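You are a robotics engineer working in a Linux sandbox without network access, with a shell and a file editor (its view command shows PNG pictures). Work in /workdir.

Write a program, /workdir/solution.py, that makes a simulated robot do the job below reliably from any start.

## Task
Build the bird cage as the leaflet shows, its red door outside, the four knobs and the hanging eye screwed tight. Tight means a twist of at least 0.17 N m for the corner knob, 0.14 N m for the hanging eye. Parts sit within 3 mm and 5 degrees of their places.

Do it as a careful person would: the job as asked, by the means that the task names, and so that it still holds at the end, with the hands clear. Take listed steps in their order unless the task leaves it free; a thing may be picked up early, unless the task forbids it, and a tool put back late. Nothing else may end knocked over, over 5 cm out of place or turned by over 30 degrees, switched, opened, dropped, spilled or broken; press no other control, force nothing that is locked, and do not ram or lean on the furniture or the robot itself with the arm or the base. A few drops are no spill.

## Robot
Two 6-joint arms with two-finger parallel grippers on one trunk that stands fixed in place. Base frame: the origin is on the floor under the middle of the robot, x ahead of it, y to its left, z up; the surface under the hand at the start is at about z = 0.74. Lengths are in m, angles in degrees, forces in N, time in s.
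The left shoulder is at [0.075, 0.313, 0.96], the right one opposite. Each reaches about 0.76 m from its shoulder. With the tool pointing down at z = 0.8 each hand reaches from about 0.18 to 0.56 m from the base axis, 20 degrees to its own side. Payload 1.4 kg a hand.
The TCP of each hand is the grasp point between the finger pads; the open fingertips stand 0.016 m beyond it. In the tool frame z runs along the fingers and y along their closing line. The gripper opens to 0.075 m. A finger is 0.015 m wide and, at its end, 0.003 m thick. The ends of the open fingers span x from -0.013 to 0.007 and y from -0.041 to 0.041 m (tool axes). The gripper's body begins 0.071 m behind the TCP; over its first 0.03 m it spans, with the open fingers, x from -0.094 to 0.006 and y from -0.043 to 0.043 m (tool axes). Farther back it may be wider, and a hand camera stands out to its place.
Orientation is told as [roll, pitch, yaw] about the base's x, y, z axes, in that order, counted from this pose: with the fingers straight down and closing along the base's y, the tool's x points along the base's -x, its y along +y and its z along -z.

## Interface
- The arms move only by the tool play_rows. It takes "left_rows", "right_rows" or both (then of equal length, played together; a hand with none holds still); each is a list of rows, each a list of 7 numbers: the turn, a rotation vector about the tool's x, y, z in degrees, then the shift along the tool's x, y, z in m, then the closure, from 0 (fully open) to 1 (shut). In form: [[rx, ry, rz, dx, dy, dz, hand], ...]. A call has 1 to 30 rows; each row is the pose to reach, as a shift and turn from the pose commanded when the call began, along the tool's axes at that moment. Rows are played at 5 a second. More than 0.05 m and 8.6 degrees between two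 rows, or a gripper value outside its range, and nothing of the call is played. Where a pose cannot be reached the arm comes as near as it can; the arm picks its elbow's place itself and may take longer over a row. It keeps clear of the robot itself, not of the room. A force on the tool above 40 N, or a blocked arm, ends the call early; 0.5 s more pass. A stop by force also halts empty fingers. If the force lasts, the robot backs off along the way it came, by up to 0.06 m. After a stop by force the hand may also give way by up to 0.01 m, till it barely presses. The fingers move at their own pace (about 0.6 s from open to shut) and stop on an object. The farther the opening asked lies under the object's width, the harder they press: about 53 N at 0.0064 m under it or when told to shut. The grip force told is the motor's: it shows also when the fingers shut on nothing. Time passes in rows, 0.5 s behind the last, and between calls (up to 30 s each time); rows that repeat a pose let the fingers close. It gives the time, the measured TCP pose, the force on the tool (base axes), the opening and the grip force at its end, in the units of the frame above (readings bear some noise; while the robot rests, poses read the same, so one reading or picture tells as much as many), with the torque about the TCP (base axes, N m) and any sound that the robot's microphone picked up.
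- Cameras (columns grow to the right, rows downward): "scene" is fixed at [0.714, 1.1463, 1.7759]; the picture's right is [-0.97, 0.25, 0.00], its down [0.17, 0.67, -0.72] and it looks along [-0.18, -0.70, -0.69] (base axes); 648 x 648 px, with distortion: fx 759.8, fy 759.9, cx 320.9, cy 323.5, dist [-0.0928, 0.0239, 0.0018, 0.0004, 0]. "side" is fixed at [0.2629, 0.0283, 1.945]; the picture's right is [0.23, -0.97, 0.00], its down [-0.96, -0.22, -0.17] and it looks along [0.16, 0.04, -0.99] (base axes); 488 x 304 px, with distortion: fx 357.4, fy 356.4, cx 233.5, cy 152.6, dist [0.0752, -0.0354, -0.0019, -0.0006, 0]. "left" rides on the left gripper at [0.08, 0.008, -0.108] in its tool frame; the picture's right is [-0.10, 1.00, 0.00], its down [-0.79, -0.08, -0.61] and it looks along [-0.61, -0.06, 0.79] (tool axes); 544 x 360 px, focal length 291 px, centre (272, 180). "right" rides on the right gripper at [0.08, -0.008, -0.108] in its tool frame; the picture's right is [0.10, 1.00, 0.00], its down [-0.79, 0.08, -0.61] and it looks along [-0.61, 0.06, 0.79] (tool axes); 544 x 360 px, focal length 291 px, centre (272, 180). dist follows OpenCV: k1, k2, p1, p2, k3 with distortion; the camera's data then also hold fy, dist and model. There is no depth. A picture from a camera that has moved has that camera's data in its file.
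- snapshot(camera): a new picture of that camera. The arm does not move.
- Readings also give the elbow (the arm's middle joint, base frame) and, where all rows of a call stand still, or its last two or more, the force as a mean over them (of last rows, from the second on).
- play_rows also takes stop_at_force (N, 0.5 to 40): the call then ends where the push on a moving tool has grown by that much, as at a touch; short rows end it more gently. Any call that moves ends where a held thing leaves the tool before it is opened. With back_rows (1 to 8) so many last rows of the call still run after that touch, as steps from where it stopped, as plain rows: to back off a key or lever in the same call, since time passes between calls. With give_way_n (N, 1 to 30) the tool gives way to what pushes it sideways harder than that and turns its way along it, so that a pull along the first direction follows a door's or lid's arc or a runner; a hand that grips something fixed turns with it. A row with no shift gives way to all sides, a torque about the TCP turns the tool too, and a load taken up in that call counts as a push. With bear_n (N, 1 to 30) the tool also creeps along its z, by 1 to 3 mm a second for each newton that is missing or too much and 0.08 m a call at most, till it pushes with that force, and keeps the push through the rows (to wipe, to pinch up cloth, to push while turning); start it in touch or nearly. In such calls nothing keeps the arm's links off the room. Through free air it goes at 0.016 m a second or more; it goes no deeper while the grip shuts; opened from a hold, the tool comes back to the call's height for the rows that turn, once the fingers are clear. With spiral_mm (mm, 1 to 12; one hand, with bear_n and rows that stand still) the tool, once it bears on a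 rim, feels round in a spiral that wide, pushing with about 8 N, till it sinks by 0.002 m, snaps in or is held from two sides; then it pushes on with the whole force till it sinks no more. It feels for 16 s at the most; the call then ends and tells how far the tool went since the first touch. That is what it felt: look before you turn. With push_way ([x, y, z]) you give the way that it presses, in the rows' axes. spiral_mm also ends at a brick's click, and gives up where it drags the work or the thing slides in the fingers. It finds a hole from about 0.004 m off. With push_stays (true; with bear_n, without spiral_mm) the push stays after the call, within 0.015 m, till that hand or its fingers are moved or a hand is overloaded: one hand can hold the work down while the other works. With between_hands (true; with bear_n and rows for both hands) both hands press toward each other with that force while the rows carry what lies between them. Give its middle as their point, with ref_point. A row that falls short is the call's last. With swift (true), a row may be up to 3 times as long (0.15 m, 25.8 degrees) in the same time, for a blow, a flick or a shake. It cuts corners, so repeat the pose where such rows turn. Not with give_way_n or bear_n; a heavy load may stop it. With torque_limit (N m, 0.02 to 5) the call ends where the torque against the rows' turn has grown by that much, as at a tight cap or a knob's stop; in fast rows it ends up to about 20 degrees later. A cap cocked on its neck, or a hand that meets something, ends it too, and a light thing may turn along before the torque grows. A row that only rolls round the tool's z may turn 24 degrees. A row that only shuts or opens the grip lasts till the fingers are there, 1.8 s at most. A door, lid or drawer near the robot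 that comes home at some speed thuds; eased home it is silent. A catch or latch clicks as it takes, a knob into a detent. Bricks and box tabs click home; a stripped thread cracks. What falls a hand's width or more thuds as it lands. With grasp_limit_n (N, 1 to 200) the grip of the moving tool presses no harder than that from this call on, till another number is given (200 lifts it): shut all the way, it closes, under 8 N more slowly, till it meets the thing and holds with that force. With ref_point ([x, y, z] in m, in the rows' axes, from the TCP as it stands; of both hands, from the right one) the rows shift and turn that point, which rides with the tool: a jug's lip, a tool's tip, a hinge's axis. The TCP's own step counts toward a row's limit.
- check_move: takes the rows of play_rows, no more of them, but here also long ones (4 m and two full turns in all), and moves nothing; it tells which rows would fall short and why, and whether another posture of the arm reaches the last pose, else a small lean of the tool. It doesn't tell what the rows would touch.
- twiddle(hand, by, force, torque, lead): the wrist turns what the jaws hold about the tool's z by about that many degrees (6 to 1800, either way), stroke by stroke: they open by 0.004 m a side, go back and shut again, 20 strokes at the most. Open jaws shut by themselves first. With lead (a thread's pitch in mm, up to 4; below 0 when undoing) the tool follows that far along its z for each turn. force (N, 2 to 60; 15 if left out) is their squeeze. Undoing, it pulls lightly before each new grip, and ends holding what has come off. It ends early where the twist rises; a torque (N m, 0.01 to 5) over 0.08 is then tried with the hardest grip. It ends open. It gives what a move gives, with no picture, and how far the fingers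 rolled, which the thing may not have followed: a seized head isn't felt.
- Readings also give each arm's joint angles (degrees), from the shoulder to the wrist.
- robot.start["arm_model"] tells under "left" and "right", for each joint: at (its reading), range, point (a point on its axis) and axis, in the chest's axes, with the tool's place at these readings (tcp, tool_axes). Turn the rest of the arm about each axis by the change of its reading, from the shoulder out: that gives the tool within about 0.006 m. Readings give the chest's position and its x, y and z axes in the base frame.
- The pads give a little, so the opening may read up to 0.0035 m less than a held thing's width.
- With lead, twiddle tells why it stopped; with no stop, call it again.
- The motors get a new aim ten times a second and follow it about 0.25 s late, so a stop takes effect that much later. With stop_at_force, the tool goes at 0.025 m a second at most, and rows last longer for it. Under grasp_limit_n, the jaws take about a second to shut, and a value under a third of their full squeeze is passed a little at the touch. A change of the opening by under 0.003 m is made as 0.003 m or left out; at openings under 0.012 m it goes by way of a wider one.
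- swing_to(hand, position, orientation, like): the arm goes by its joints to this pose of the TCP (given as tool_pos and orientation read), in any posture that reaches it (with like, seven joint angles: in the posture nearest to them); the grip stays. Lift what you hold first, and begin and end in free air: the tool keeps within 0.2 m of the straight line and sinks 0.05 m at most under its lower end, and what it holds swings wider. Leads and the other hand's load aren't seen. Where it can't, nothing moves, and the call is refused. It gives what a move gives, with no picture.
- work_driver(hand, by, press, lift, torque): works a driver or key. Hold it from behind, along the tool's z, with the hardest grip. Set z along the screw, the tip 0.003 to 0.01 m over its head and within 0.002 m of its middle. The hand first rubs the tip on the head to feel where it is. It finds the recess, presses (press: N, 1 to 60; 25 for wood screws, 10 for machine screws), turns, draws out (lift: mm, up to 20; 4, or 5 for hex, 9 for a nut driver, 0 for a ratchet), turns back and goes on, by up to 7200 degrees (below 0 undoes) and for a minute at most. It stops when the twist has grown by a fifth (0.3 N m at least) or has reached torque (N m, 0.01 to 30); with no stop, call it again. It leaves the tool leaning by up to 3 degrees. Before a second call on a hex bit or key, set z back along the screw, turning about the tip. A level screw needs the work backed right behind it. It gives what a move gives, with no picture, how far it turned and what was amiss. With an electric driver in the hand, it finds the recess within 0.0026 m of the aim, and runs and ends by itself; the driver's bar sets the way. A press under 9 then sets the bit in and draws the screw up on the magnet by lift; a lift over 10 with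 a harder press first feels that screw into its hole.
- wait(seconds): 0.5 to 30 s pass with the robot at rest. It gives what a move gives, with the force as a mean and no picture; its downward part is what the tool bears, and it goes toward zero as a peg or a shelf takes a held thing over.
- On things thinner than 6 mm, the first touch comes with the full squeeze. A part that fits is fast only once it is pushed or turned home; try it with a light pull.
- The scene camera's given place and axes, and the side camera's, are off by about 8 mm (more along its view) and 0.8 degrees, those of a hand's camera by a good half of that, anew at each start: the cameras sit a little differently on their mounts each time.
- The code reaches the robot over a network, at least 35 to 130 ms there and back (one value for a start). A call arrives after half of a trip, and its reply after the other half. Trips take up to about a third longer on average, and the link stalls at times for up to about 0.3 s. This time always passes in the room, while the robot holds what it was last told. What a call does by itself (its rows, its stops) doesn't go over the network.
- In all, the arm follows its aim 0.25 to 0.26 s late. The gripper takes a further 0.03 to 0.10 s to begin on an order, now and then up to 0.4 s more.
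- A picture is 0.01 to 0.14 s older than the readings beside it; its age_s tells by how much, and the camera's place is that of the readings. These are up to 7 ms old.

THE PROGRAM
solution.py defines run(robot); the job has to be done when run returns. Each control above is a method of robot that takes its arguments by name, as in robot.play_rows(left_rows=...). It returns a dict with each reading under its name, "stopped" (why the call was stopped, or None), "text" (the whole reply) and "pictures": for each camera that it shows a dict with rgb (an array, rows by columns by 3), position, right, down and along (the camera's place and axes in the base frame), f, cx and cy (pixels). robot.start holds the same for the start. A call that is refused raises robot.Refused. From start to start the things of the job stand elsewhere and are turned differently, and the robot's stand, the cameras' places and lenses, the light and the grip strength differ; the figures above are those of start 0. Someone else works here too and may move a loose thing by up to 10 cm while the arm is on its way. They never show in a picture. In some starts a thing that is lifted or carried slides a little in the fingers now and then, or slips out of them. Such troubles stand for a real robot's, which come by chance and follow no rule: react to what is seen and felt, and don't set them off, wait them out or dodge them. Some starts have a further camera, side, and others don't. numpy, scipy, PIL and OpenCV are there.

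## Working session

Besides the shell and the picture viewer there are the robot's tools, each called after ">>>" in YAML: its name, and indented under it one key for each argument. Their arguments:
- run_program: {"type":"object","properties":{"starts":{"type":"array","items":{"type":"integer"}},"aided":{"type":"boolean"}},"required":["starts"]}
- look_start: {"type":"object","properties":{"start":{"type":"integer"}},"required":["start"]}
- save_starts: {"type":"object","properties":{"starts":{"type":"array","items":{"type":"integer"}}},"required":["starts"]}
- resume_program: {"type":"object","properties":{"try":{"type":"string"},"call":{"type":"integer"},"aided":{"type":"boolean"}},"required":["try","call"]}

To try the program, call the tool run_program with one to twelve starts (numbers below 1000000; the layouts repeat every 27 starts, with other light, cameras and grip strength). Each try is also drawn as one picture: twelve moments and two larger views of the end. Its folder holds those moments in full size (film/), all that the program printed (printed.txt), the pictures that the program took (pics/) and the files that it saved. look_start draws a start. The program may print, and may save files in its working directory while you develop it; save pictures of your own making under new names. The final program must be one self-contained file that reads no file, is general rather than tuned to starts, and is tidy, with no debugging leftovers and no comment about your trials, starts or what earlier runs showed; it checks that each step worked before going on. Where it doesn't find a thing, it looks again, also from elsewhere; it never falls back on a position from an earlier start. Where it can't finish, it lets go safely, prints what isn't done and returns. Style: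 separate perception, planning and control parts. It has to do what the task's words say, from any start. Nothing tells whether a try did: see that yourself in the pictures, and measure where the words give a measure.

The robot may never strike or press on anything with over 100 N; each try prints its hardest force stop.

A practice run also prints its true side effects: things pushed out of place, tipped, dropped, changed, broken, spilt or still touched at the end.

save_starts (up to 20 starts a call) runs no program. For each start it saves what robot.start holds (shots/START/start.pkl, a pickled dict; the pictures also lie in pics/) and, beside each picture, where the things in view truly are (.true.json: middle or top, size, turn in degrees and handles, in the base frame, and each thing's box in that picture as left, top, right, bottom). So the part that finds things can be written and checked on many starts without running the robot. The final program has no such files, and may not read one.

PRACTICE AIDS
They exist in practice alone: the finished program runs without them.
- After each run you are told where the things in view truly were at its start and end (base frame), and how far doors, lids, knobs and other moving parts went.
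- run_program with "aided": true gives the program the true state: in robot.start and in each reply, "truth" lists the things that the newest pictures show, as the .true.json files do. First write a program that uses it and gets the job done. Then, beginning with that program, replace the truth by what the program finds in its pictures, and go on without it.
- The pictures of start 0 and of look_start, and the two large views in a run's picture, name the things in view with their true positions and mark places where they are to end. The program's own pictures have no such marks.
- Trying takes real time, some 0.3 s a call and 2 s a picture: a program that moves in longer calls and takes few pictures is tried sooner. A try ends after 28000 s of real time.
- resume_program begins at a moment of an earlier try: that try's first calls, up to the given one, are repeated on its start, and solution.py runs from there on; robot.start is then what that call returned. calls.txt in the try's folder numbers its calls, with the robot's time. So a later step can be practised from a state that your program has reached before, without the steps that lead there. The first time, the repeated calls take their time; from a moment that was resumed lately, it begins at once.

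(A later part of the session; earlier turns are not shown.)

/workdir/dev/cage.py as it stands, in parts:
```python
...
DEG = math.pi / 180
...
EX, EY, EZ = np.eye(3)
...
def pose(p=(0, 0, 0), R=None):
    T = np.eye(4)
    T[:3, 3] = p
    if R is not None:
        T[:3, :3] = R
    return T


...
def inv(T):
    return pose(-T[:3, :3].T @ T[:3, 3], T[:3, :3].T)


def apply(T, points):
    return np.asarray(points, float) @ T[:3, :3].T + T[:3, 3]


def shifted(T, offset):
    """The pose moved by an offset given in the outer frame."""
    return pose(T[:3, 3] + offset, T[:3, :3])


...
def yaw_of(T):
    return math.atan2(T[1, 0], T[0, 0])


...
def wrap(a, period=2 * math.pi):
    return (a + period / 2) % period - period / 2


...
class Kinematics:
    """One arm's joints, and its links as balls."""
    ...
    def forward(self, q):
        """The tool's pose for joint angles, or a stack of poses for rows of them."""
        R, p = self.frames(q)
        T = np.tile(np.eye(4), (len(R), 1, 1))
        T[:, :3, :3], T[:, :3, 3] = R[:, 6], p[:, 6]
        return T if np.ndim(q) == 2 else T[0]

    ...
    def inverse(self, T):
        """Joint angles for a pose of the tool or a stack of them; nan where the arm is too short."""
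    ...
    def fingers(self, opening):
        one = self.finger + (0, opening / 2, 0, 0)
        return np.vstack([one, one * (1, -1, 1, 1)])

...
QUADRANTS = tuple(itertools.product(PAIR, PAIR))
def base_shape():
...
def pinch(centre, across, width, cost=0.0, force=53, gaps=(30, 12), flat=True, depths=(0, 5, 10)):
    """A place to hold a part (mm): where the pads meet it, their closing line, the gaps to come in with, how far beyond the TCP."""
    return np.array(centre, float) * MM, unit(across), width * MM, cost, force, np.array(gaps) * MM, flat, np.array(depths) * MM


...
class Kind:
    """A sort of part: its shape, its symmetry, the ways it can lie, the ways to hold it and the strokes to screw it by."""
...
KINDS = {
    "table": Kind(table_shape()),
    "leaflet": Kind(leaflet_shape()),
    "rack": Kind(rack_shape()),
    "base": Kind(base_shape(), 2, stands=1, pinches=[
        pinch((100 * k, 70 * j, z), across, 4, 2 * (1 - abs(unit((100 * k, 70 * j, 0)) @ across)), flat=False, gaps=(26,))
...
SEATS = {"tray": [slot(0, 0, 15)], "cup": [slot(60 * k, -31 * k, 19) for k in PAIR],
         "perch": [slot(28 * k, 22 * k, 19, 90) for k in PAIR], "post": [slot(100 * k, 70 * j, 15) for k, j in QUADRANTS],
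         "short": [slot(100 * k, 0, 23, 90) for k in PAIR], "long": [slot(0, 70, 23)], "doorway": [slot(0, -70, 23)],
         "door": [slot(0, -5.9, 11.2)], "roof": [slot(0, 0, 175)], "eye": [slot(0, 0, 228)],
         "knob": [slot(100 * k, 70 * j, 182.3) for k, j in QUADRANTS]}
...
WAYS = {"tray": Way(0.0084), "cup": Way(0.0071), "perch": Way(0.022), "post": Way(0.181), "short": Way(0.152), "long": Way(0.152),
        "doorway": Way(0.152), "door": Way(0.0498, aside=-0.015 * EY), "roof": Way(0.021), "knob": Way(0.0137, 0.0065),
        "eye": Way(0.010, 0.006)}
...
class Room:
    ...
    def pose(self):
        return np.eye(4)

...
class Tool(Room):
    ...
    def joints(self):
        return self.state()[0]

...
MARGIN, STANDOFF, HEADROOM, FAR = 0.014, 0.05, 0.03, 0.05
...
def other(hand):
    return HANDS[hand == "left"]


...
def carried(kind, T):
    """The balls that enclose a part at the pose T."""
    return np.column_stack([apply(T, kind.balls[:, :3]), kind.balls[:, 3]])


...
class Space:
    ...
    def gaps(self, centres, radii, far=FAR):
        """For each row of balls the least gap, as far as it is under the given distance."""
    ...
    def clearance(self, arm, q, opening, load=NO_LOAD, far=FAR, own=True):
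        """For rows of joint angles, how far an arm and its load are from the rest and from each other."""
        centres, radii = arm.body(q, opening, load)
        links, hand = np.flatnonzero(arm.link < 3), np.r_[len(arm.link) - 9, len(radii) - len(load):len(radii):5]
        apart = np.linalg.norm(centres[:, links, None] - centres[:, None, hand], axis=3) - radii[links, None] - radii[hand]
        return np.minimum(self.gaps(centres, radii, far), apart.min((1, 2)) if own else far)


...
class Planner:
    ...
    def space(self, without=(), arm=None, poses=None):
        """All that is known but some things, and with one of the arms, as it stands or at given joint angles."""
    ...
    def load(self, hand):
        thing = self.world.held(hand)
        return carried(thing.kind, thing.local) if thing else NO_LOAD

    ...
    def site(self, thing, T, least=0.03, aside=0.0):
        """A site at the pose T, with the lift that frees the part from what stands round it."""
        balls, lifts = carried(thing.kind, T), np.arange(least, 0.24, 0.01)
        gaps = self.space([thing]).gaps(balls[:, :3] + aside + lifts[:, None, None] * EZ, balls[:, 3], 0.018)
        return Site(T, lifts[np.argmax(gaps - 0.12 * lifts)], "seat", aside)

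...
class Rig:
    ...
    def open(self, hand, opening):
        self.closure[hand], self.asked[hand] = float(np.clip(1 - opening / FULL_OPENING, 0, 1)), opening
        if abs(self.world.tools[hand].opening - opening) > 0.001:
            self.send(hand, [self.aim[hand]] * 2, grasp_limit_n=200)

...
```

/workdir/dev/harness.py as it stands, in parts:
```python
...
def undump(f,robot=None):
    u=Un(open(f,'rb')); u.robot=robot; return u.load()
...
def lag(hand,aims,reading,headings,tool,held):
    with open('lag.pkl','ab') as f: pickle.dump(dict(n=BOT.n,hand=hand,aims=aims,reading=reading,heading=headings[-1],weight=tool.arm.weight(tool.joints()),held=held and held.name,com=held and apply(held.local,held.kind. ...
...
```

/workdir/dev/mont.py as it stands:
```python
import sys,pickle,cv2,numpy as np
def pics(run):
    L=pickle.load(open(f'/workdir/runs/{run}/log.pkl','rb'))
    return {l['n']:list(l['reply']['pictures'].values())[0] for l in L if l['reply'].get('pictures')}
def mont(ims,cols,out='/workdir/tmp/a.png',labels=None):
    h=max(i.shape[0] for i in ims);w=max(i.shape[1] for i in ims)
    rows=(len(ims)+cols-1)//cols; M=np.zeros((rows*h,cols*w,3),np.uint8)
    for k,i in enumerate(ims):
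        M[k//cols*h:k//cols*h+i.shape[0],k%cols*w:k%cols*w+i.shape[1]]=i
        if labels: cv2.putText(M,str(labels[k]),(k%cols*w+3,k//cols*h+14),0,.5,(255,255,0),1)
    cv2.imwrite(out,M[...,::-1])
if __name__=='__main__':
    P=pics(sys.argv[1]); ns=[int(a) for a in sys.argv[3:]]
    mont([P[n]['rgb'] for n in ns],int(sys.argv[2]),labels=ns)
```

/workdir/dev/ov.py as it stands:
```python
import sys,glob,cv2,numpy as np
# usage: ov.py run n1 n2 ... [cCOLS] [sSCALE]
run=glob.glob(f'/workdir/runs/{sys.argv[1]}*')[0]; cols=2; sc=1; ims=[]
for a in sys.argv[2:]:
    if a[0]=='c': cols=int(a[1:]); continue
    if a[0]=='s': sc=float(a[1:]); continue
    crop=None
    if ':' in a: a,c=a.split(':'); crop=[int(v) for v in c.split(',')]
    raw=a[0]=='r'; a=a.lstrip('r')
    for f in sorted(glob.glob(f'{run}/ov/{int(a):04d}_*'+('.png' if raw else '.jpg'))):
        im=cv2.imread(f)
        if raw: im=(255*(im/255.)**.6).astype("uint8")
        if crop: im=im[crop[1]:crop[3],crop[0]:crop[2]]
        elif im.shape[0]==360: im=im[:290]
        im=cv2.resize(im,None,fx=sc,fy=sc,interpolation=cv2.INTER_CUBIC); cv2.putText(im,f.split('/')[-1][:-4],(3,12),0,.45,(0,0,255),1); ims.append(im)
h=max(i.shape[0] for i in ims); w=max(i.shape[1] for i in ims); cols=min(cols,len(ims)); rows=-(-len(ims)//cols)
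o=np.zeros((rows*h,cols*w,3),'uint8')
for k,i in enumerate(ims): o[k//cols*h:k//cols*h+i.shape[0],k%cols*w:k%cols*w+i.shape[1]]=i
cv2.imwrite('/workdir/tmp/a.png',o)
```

View /workdir/tmp/a.png

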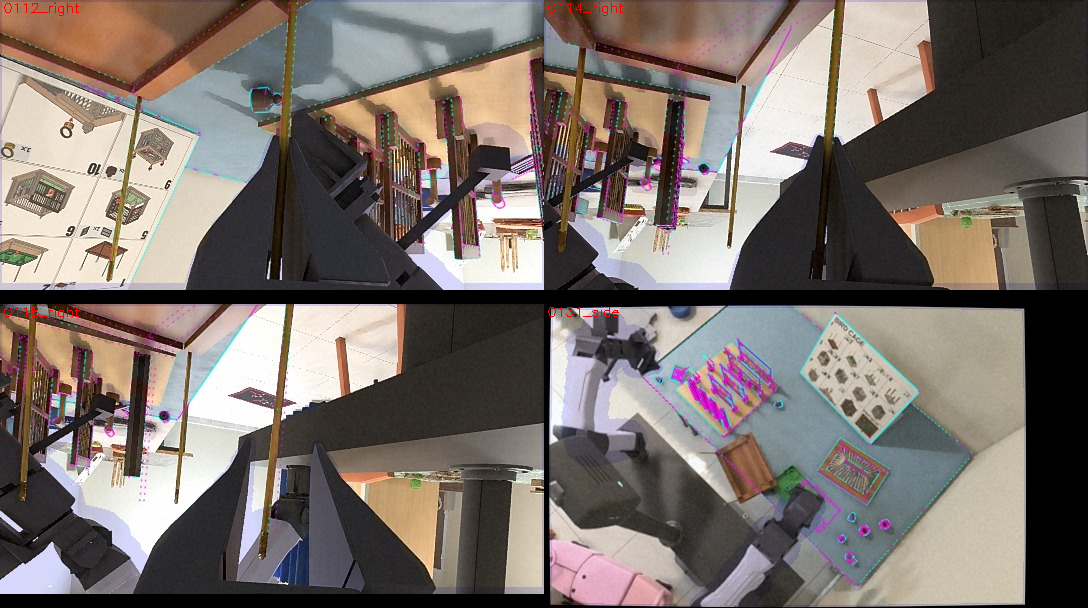

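View /workdir/runs/035_start29/film.png

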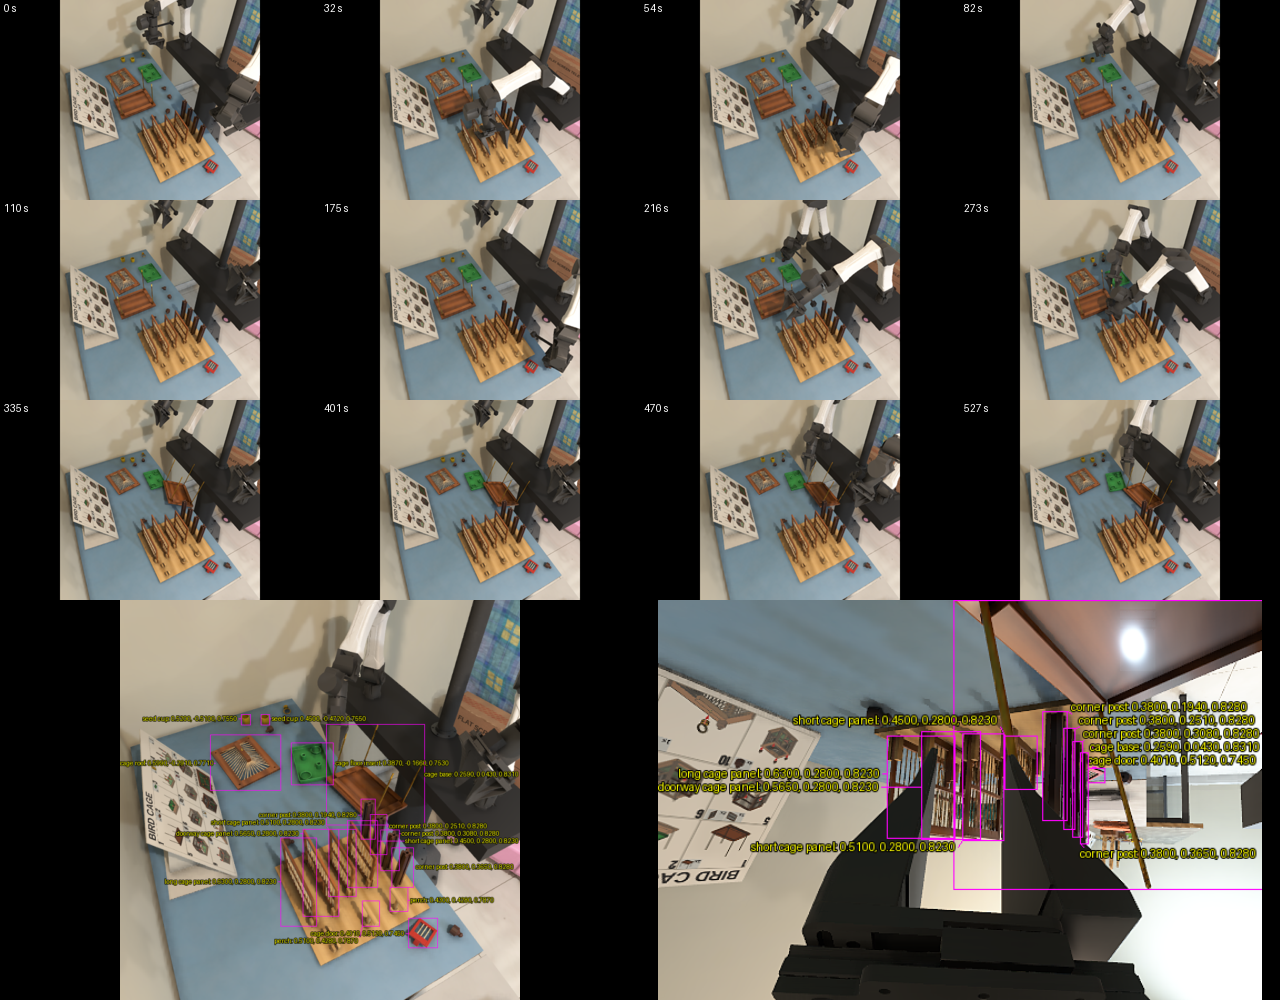

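```bash
cd /workdir; cat src/c_arm.py | sed -n 1,138p; cat dev/env.py
```

```text
# ---------------------------------------------------------------------------- geometry: the arms

LIMITS = np.array([[-148, 173], [-88, 118], [2, 175], [-88, 88], [2, 178], [-118, 118]]) * DEG
UPPER_ARM, FOREARM, WRIST_LINK = 0.264, np.array([-0.06, 0, 0.245]), 0.0741
WRIST_TO_TCP = np.array([0.044, 0, 0.1663])
TOOL_DOWN = np.diag([-1.0, 1.0, -1.0])
FULL_OPENING = 0.075
# A finger's profile in mm: z, x of the straight edge, x of the flared edge, thickness, pad's setback.
FINGER = np.array([
    (13.8, 6.6, -5.4, 2.5, 0.2), (10.8, 6.5, -7.7, 3.3, 0.15), (5.8, 6.4, -12.4, 4.2, 0.15), (-2.2, 6.4, -19.8, 5.65, 0.35),
    (-12.2, 6.5, -28.2, 7.4, 0.9), (-22.2, 6.7, -37.1, 11.4, 1.5), (-32.2, 6.7, -44.8, 15.55, 1.8),
    (-44.2, 6.8, -53.5, 20.6, 1.9), (-56.0, 6.8, -88.0, 24.0, 1.9)])
# The links' masses: link, centre of mass, kg.
MASSES = ((1, (0, 0, 0.13), 0.6), (2, (-0.05, 0, 0.12), 0.6), (3, (0, 0, 0.04), 0.35), (5, (0, 0, 0), 0.35),
          (6, (-0.04, 0, -0.11), 0.7))


def tool_axes(pitch, yaw, roll=0.0):
    """The tool leaning by pitch from straight down toward the heading yaw, rolled about its fingers."""
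    return rot_z(yaw) @ rot_y(-pitch) @ TOOL_DOWN @ rot_z(roll)


def turns(axis, angles):
    """Rotation matrices about a coordinate axis, one for each angle."""
    R, i, j = np.zeros((len(angles), 3, 3)), (axis + 1) % 3, (axis + 2) % 3
    R[:, axis, axis], R[:, i, i], R[:, j, j] = 1, np.cos(angles), np.cos(angles)
    R[:, j, i], R[:, i, j] = np.sin(angles), -np.sin(angles)
    return R


def chain(a, b, radius, count):
    return [(*p, radius) for p in np.linspace(a, b, count)]


class Kinematics:
    """One arm's joints, and its links as balls."""

    def __init__(self, hand):
        self.side = 1 if hand == "left" else -1
        self.foot = pose((0.06, 0.3 * self.side, 0.96))
        self.mount = pose((0.0797, 0.0077 * self.side, -0.1085), Rotation.from_matrix([
            (-0.0975 * self.side, -0.787, -0.6092), (0.9952, -0.077 * self.side, -0.0597 * self.side),
            (0, -0.6121, 0.7907)]).as_matrix())
        body = [(x, y, -84, 20) for x in (-77, -44, -11) for y in (-27, 0, 27)] + [(-44, 0, z, 31) for z in (-118, -145, -172)]
        body += [(-82, 0, -110, 16), (88, 8 * self.side, -118, 19)] + chain((-8, 0, -121), (70, 7 * self.side, -119), 7, 8)
        links = [(1, chain((0, 0, 60), (0, 0, 264), 47, 5)), (2, chain((-45, 0, 30), (-60, 0, 215), 38, 6)),
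                 (3, [(0, -12, 0, 36), (0, 12, 0, 36), (-52, 0, 30, 26), (-60, 0, 72, 36)]), (6, body)]
        self.link = np.concatenate([np.full(len(balls), link) for link, balls in links])
        self.balls = np.vstack([balls for _, balls in links]) * MM
        finger = []
        for z in (12.8, 9.5, 5.8, 1.5, -4, -11, -20, -31, -44, -57):
            front, back, thick = (np.interp(-z, -FINGER[:, 0], FINGER[:, k]) for k in (1, 2, 3))
            count = int((front - back) / max(thick, 5)) + 1
            finger += chain((front - thick / 2, thick / 2, z), (back + thick / 2, thick / 2, z), thick / 2, count)
        self.finger = np.array(finger + [(-6, 12, -72, 13), (-44, 12, -72, 13), (-80, 12, -72, 13)]) * MM

    def frames(self, q):
        """For rows of joint angles, the axes and origins of the six links and the tool."""
        q = np.atleast_2d(q)
        R = [self.foot[:3, :3] @ turns(2, -self.side * q[:, 0])]
        p = [np.tile(self.foot[:3, 3], (len(q), 1))]
        for k, offset in ((1, (0.02, 0, 0)), (2, (0, 0, UPPER_ARM)), (3, FOREARM)):
            p.append(p[-1] + R[-1] @ offset)
            R.append(R[-1] @ turns(1, q[:, k]))
        p += [p[-1] + R[-1][:, :, 2] * WRIST_LINK] * 2
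        R.append(R[-1] @ turns(0, -self.side * q[:, 4]))
        R.append(R[-1] @ turns(1, q[:, 5]))
        R.append(R[-1] @ rot_x(self.side * math.pi / 2))
        p.append(p[-1] + R[-1] @ WRIST_TO_TCP)
        return np.stack(R, 1), np.stack(p, 1)

    def forward(self, q):
        """The tool's pose for joint angles, or a stack of poses for rows of them."""
        R, p = self.frames(q)
        T = np.tile(np.eye(4), (len(R), 1, 1))
        T[:, :3, :3], T[:, :3, 3] = R[:, 6], p[:, 6]
        return T if np.ndim(q) == 2 else T[0]

    def axes(self, R):
        return np.stack([-self.side * R[:, 0, :, 2], R[:, 1, :, 1], R[:, 2, :, 1], R[:, 3, :, 1],
                         -self.side * R[:, 4, :, 0], R[:, 5, :, 1]], 1)

    def jacobian(self, q):
        """The tool's shift and turn for each joint's turn."""
        R, p = self.frames(q)
        axes = self.axes(R)[0]
        return np.vstack([np.cross(axes, p[0, 6] - p[0, :6]).T, axes.T])

    def weight(self, q):
        """The torque that the arm's own weight puts on each joint."""
        R, p = self.frames(q)
        axes, torque = self.axes(R), np.zeros((len(R), 6))
        for link, centre, mass in MASSES:
            arms = (p[:, link] + R[:, link] @ centre)[:, None] - p[:, :6]
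            torque += (axes * np.cross(arms, -9.8 * mass * EZ)).sum(2) * (np.arange(6) <= link)
        return torque.reshape(np.shape(q))

    def inverse(self, T):
        """Joint angles for a pose of the tool or a stack of them; nan where the arm is too short."""
        stack = inv(self.foot) @ T.reshape(-1, 4, 4)
        wrist = stack[:, :3, 3] - stack[:, :3, :3] @ WRIST_TO_TCP
        heading = np.arctan2(wrist[:, 1], wrist[:, 0])
        R = turns(2, -heading) @ stack[:, :3, :3]
        sway = np.arccos(np.clip(-self.side * R[:, 1, 2], -1, 1))
        lean = wrap(np.arctan2(R[:, 0, 2], R[:, 2, 2]) - 2.2) + 2.2
        rest = turns(0, self.side * sway) @ turns(1, -lean) @ R @ rot_x(-self.side * math.pi / 2)
        out = np.hypot(wrist[:, 0], wrist[:, 1]) - 0.02 - WRIST_LINK * np.sin(lean)
        up, fore = wrist[:, 2] - WRIST_LINK * np.cos(lean), np.linalg.norm(FOREARM)
        cos = (out ** 2 + up ** 2 - UPPER_ARM ** 2 - fore ** 2) / (2 * UPPER_ARM * fore)
        bend = np.where(np.abs(cos) <= 1, np.arccos(np.clip(cos, -1, 1)), np.nan)
        shoulder = np.arctan2(out, up) - np.arctan2(fore * np.sin(bend), UPPER_ARM + fore * np.cos(bend))
        elbow = bend + math.atan2(-FOREARM[0], FOREARM[2])
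        q = np.stack([-self.side * heading, shoulder, elbow, lean - shoulder - elbow, sway,
                      np.arctan2(rest[:, 0, 2], rest[:, 0, 0])], 1)
        return q.reshape(T.shape[:-2] + (6,))

    def fingers(self, opening):
        one = self.finger + (0, opening / 2, 0, 0)
        return np.vstack([one, one * (1, -1, 1, 1)])

    def body(self, q, opening, extra=np.zeros((0, 4))):
        """The centres and radii of the balls of the links, the fingers and extra balls on the tool."""
        R, p = self.frames(q)
        balls = np.vstack([self.balls, self.fingers(opening), extra])
        link = np.concatenate([self.link, np.full(len(balls) - len(self.link), 6)])
        centres = np.empty((len(R), len(balls), 3))
        for k in (1, 2, 3, 6):
            centres[:, link == k] = balls[link == k, :3] @ R[:, k].transpose(0, 2, 1) + p[:, k, None]
        return centres, balls[:, 3]


def joint_room(q):
    """How far joint angles are from their stops and from a stretched elbow or wrist; negative when out of reach."""
    room = np.minimum(q - LIMITS[:, 0], LIMITS[:, 1] - q).min(-1)
    straight = np.minimum(q[..., 2] - 22 * DEG, 75 * DEG - np.abs(q[..., 4] - math.pi / 2)) / 2
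    return np.nan_to_num(np.minimum(room, straight), nan=-1.0)

import os
os.environ['OMP_NUM_THREADS']='1';os.environ['OPENBLAS_NUM_THREADS']='1'
import glob,pickle,json,time,sys
_s=''.join(open(f).read() for f in sorted(glob.glob('/workdir/src/*.py')))
if open('/workdir/dev/cage.py').read()!=_s: open(f'/tmp/c{os.getpid()}','w').write(_s); os.system(f'cp /tmp/c{os.getpid()} /workdir/dev/c{os.getpid()}; mv /workdir/dev/c{os.getpid()} /workdir/dev/cage.py')
import cage,harness
from harness import *
np.set_printoptions(precision=2,suppress=True,linewidth=200)
from mont import mont
def start_of(n): return pickle.load(open(f'/workdir/shots/{n}/start.pkl','rb'))
def reading_of(d,h):
    T=pose(d[h+'_tool_pos'],Rotation.from_euler('xyz',d[h+'_orientation'],degrees=True).as_matrix()@TOOL_DOWN)
    return Kinematics(h).inverse(T)
def world_of(d):
    w=World()
    for h in HANDS: w.tools[h].read(reading_of(d,h),d[h+'_opening']); w.tools[h].lash[:]=0
    return w
def truth(start):
    T={}
    for f in glob.glob(f'/workdir/shots/{start}/pics/*.true.json'):
        for t in json.load(open(f))['things']: T[(t['name'],tuple(t['centre']))]=t
    nm={'cage base':'base','cage floor insert':'tray','short cage panel':'short','long cage panel':'long','doorway cage panel':'doorway','corner post':'post','perch':'perch','seed cup':'cup','cage roof':'roof','cage door':'door'}
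    return [(nm[t['name']],t) for t in T.values()]
def ideal(rack=(.63,.33)):
    w=World()
    def put(n,T,par=None): t=w.things[n]; t.reset(par or w.room,T,ON_TABLE); t.known=True; return t
    r=put('rack',flat_pose(*rack,0)); put('table',pose((.0055,-.264,0)),r); put('leaflet',flat_pose(rack[0]+.13,rack[1]-.31,0))
    for n,T in SLOTS.items(): put(n,T,r)
    for t in w.tools.values(): t.arm.foot[:3,:3]=np.eye(3)
    w.put=put; P=Planner(w); P.surveyed=True
    return w,P
```

```bash
cd /workdir/dev; cat > t.py <<'E'
from env import *
import cage
w=undump('/workdir/runs/035_start30/ck/T94.pkl')
t=w.things['tray']; hand=t.parent.hand; tool=t.parent
print(t.pose()[:3,3], w.things['base'].pose()[:3,3], yaw_of(w.things['base'].pose())/DEG)
way=WAYS['tray']; base=w.things['base']
goals=[w.planner.site(t,base.pose()@s@tw,way.mouth+HEADROOM) for s in SEATS['tray'] for tw in t.kind.twins]
for g in goals:
    q=tool.arm.inverse(shifted(g.pose,g.lift*EZ)@inv(t.local))
    sp=w.planner.space(arm=other(hand))
    print(g.lift,q/DEG, sp.clearance(tool.arm,q,tool.opening,w.planner.load(hand)) if not np.isnan(q).any() else None, sp.clearance(tool.arm,tool.joints(),tool.opening,w.planner.load(hand)))
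    balls=carried(t.kind,g.pose); lifts=np.arange(.04,.24,.01)
    print(w.planner.space([t]).gaps(balls[:,:3]+lifts[:,None,None]*EZ,balls[:,3],.018)*1000)
E
python t.py
```

```text
[ 0.38 -0.25  0.79] [0.41 0.01 0.74] -104.61229182276811
0.0384 [ 36.71  28.76 109.01  14.45  84.82  -7.59] [0.01] [0.02]
[12.83 12.83 12.83 12.83 12.83 12.83 12.83 12.83 12.82 12.82 12.82 12.82 12.82 12.82 13.45 17.41 18.   18.   18.   18.  ]
0.0384 [ 46.21    nan    nan    nan  88.74 179.71] None [0.02]
[12.83 12.83 12.83 12.83 12.83 12.83 12.83 12.83 12.82 12.82 12.82 12.82 12.82 12.82 13.45 17.41 18.   18.   18.   18.  ]
```

```bash
cd /workdir/dev; cat > t.py <<'E'
from env import *
print({k:len(v.balls) for k,v in KINDS.items() if v.pinches})
K=Kind(base_shape(),2,stands=1,pinches=[pinch((x,70.1*k,z),EY,20.2,abs(x)/30,gaps=(20,),depths=(9,11,13)) for k in (1,) for x in (-40,-20,0,20,40) for z in (21,)]+[pinch((99.85*k,y,21),EX,20.3,abs(y)/30,gaps=(20,),depths=(9,11,13)) for k in (1,) for y in (-20,0,20)])
arm=Kinematics('left')
for g in K.grasps:
    b=np.vstack([arm.balls[arm.link==6],arm.fingers(g.opening)])
    P=apply(g.tool,b[:,:3]); rods=np.array([(.1*k,.07*j) for k,j in QUADRANTS])
    d=np.sqrt(np.linalg.norm(P[:,None,:2]-rods,axis=2)**2+np.maximum(P[:,2:]-.196,0)**2)-b[:,3:]-.002
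    f=P[-len(arm.fingers(g.opening)):]; low=(f[:,2]-arm.fingers(0)[:,3]).min()
    print((g.centre*1e3).round(),'z',g.tool[:3,2].round(2),'x',g.tool[:3,0].round(2),'rod',round(d.min()*1e3),'low',round(low*1e3,1))
E
python t.py; grep -A12 '^#11[2-4] ' ../runs/035_start29/trace.txt | grep -i 'right_\(contact\|wrist\|tool\|orient\|grip\)\|^#' | head -30
```

```text
{'base': 576, 'tray': 160, 'cup': 25, 'perch': 16, 'post': 44, 'short': 99, 'long': 143, 'doorway': 140, 'door': 24, 'roof': 316, 'knob': 36, 'eye': 22}
#112 snapshot {'camera': 'right'}
#113 play_rows {'right_rows': 25}
right_tool_pos: [0.3008, -0.0883, 0.8936]
right_orientation: [4.4, -41.3, 108.1]
right_contact_force: [1.1, -1.9, 1.5]
#114 snapshot {'camera': 'right'}
#115 play_rows {'right_rows': 9}
right_tool_pos: [0.3006, -0.0757, 0.8664]
```

```bash
cd /workdir/dev; cat > t.py <<'E'
from env import *
def recs(run):
    f=open(f'/workdir/runs/{run}/lag.pkl','rb')
    while True:
        try: yield pickle.load(f)
        except EOFError: return
for run in ('035_start29','035_start30'):
  for r in recs(run):
    if r['held']=='base':
        T=Kinematics(r['hand']).forward(r['aims']); up=T[0,:3,:3].T@EZ
        print(run,r['n'],len(T),np.round(np.degrees(np.arccos((T[:,:3,:3]@up)[:,2].clip(-1,1))))[::2], 'yaw',round(wrap(yaw_of(T[-1]@inv(T[0])))/DEG), r['com']*1000, (r['aims'][-1]-r['reading'])/DEG)
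E
python t.py; python ov.py 035_start30 c2 s1 r75 77 79 83
```

```text
035_start29 111 6 [0. 0. 0.] yaw 0 [  -6.67 -120.21   28.53] [ 0.25 -2.3  -1.19 -0.97 -0.1   0.01]
035_start29 113 25 [ 0.  0.  0.  2.  5.  8. 10. 11. 11. 11.  8.  2.  2.] yaw 67 [ -11.89 -119.16   32.15] [ 0.36  0.07  0.13 -2.78 -1.97 -1.73]
035_start29 115 9 [ 0.  2.  6.  9. 10.] yaw 1 [  -8.84 -118.51   34.29] [ 0.11  2.25  0.92 -3.96  1.44  0.5 ]
035_start30 76 6 [0. 0. 0.] yaw 0 [  -8.67 -119.16   32.11] [-0.2  -2.09 -1.19 -1.58  0.36 -0.32]
035_start30 78 11 [0. 2. 4. 4. 3. 2.] yaw -2 [ -14.28 -117.41   37.26] [-0.03 -1.55 -0.03 -1.2   0.91  0.  ]
035_start30 80 7 [0. 1. 2. 2.] yaw 1 [ -13.12 -118.25   34.71] [ 0.38  1.41  0.46 -3.04 -0.3  -0.46]
```

View /workdir/tmp/a.png

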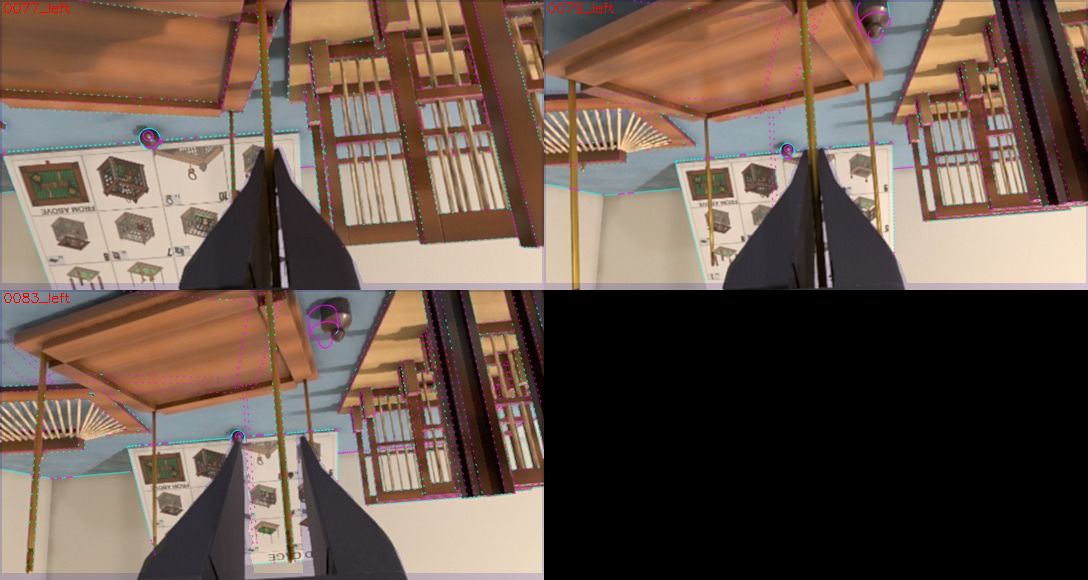

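```bash
cd /workdir/dev; grep 'see \(52\|7[5-9]\|83\|10[5-9]\) ' ../runs/035_start28/log.txt | cut -c1-220; python ov.py 035_start28 c2 s1 52 75 77 83 106 108
```

```text
    see 52 right base:0.09 leaflet:0.32 table:0.15 knob3:0.19 roof:0.02 knob1:0.08
    see 76 right base:0.08 table:0.08 leaflet:0.22 rack:0.24 knob3:0.21 long:0.29 roof:0.06 knob1:0.19
    see 83 right table:0.19 tray:0.12 knob4:0.03 base:0.08 rack:0.01 post1:0.05 knob2:0.15
    see 105 right table:0.24 tray:0.11 base:0.09 knob4:0.06 rack:0.05 doorway:0.12 short2:0.23 post1:0.15 knob2:0.50
    see 107 right table:0.37 tray:0.04 knob4:0.03 base:0.03 rack:0.07 doorway:0.10 knob2:0.45
```

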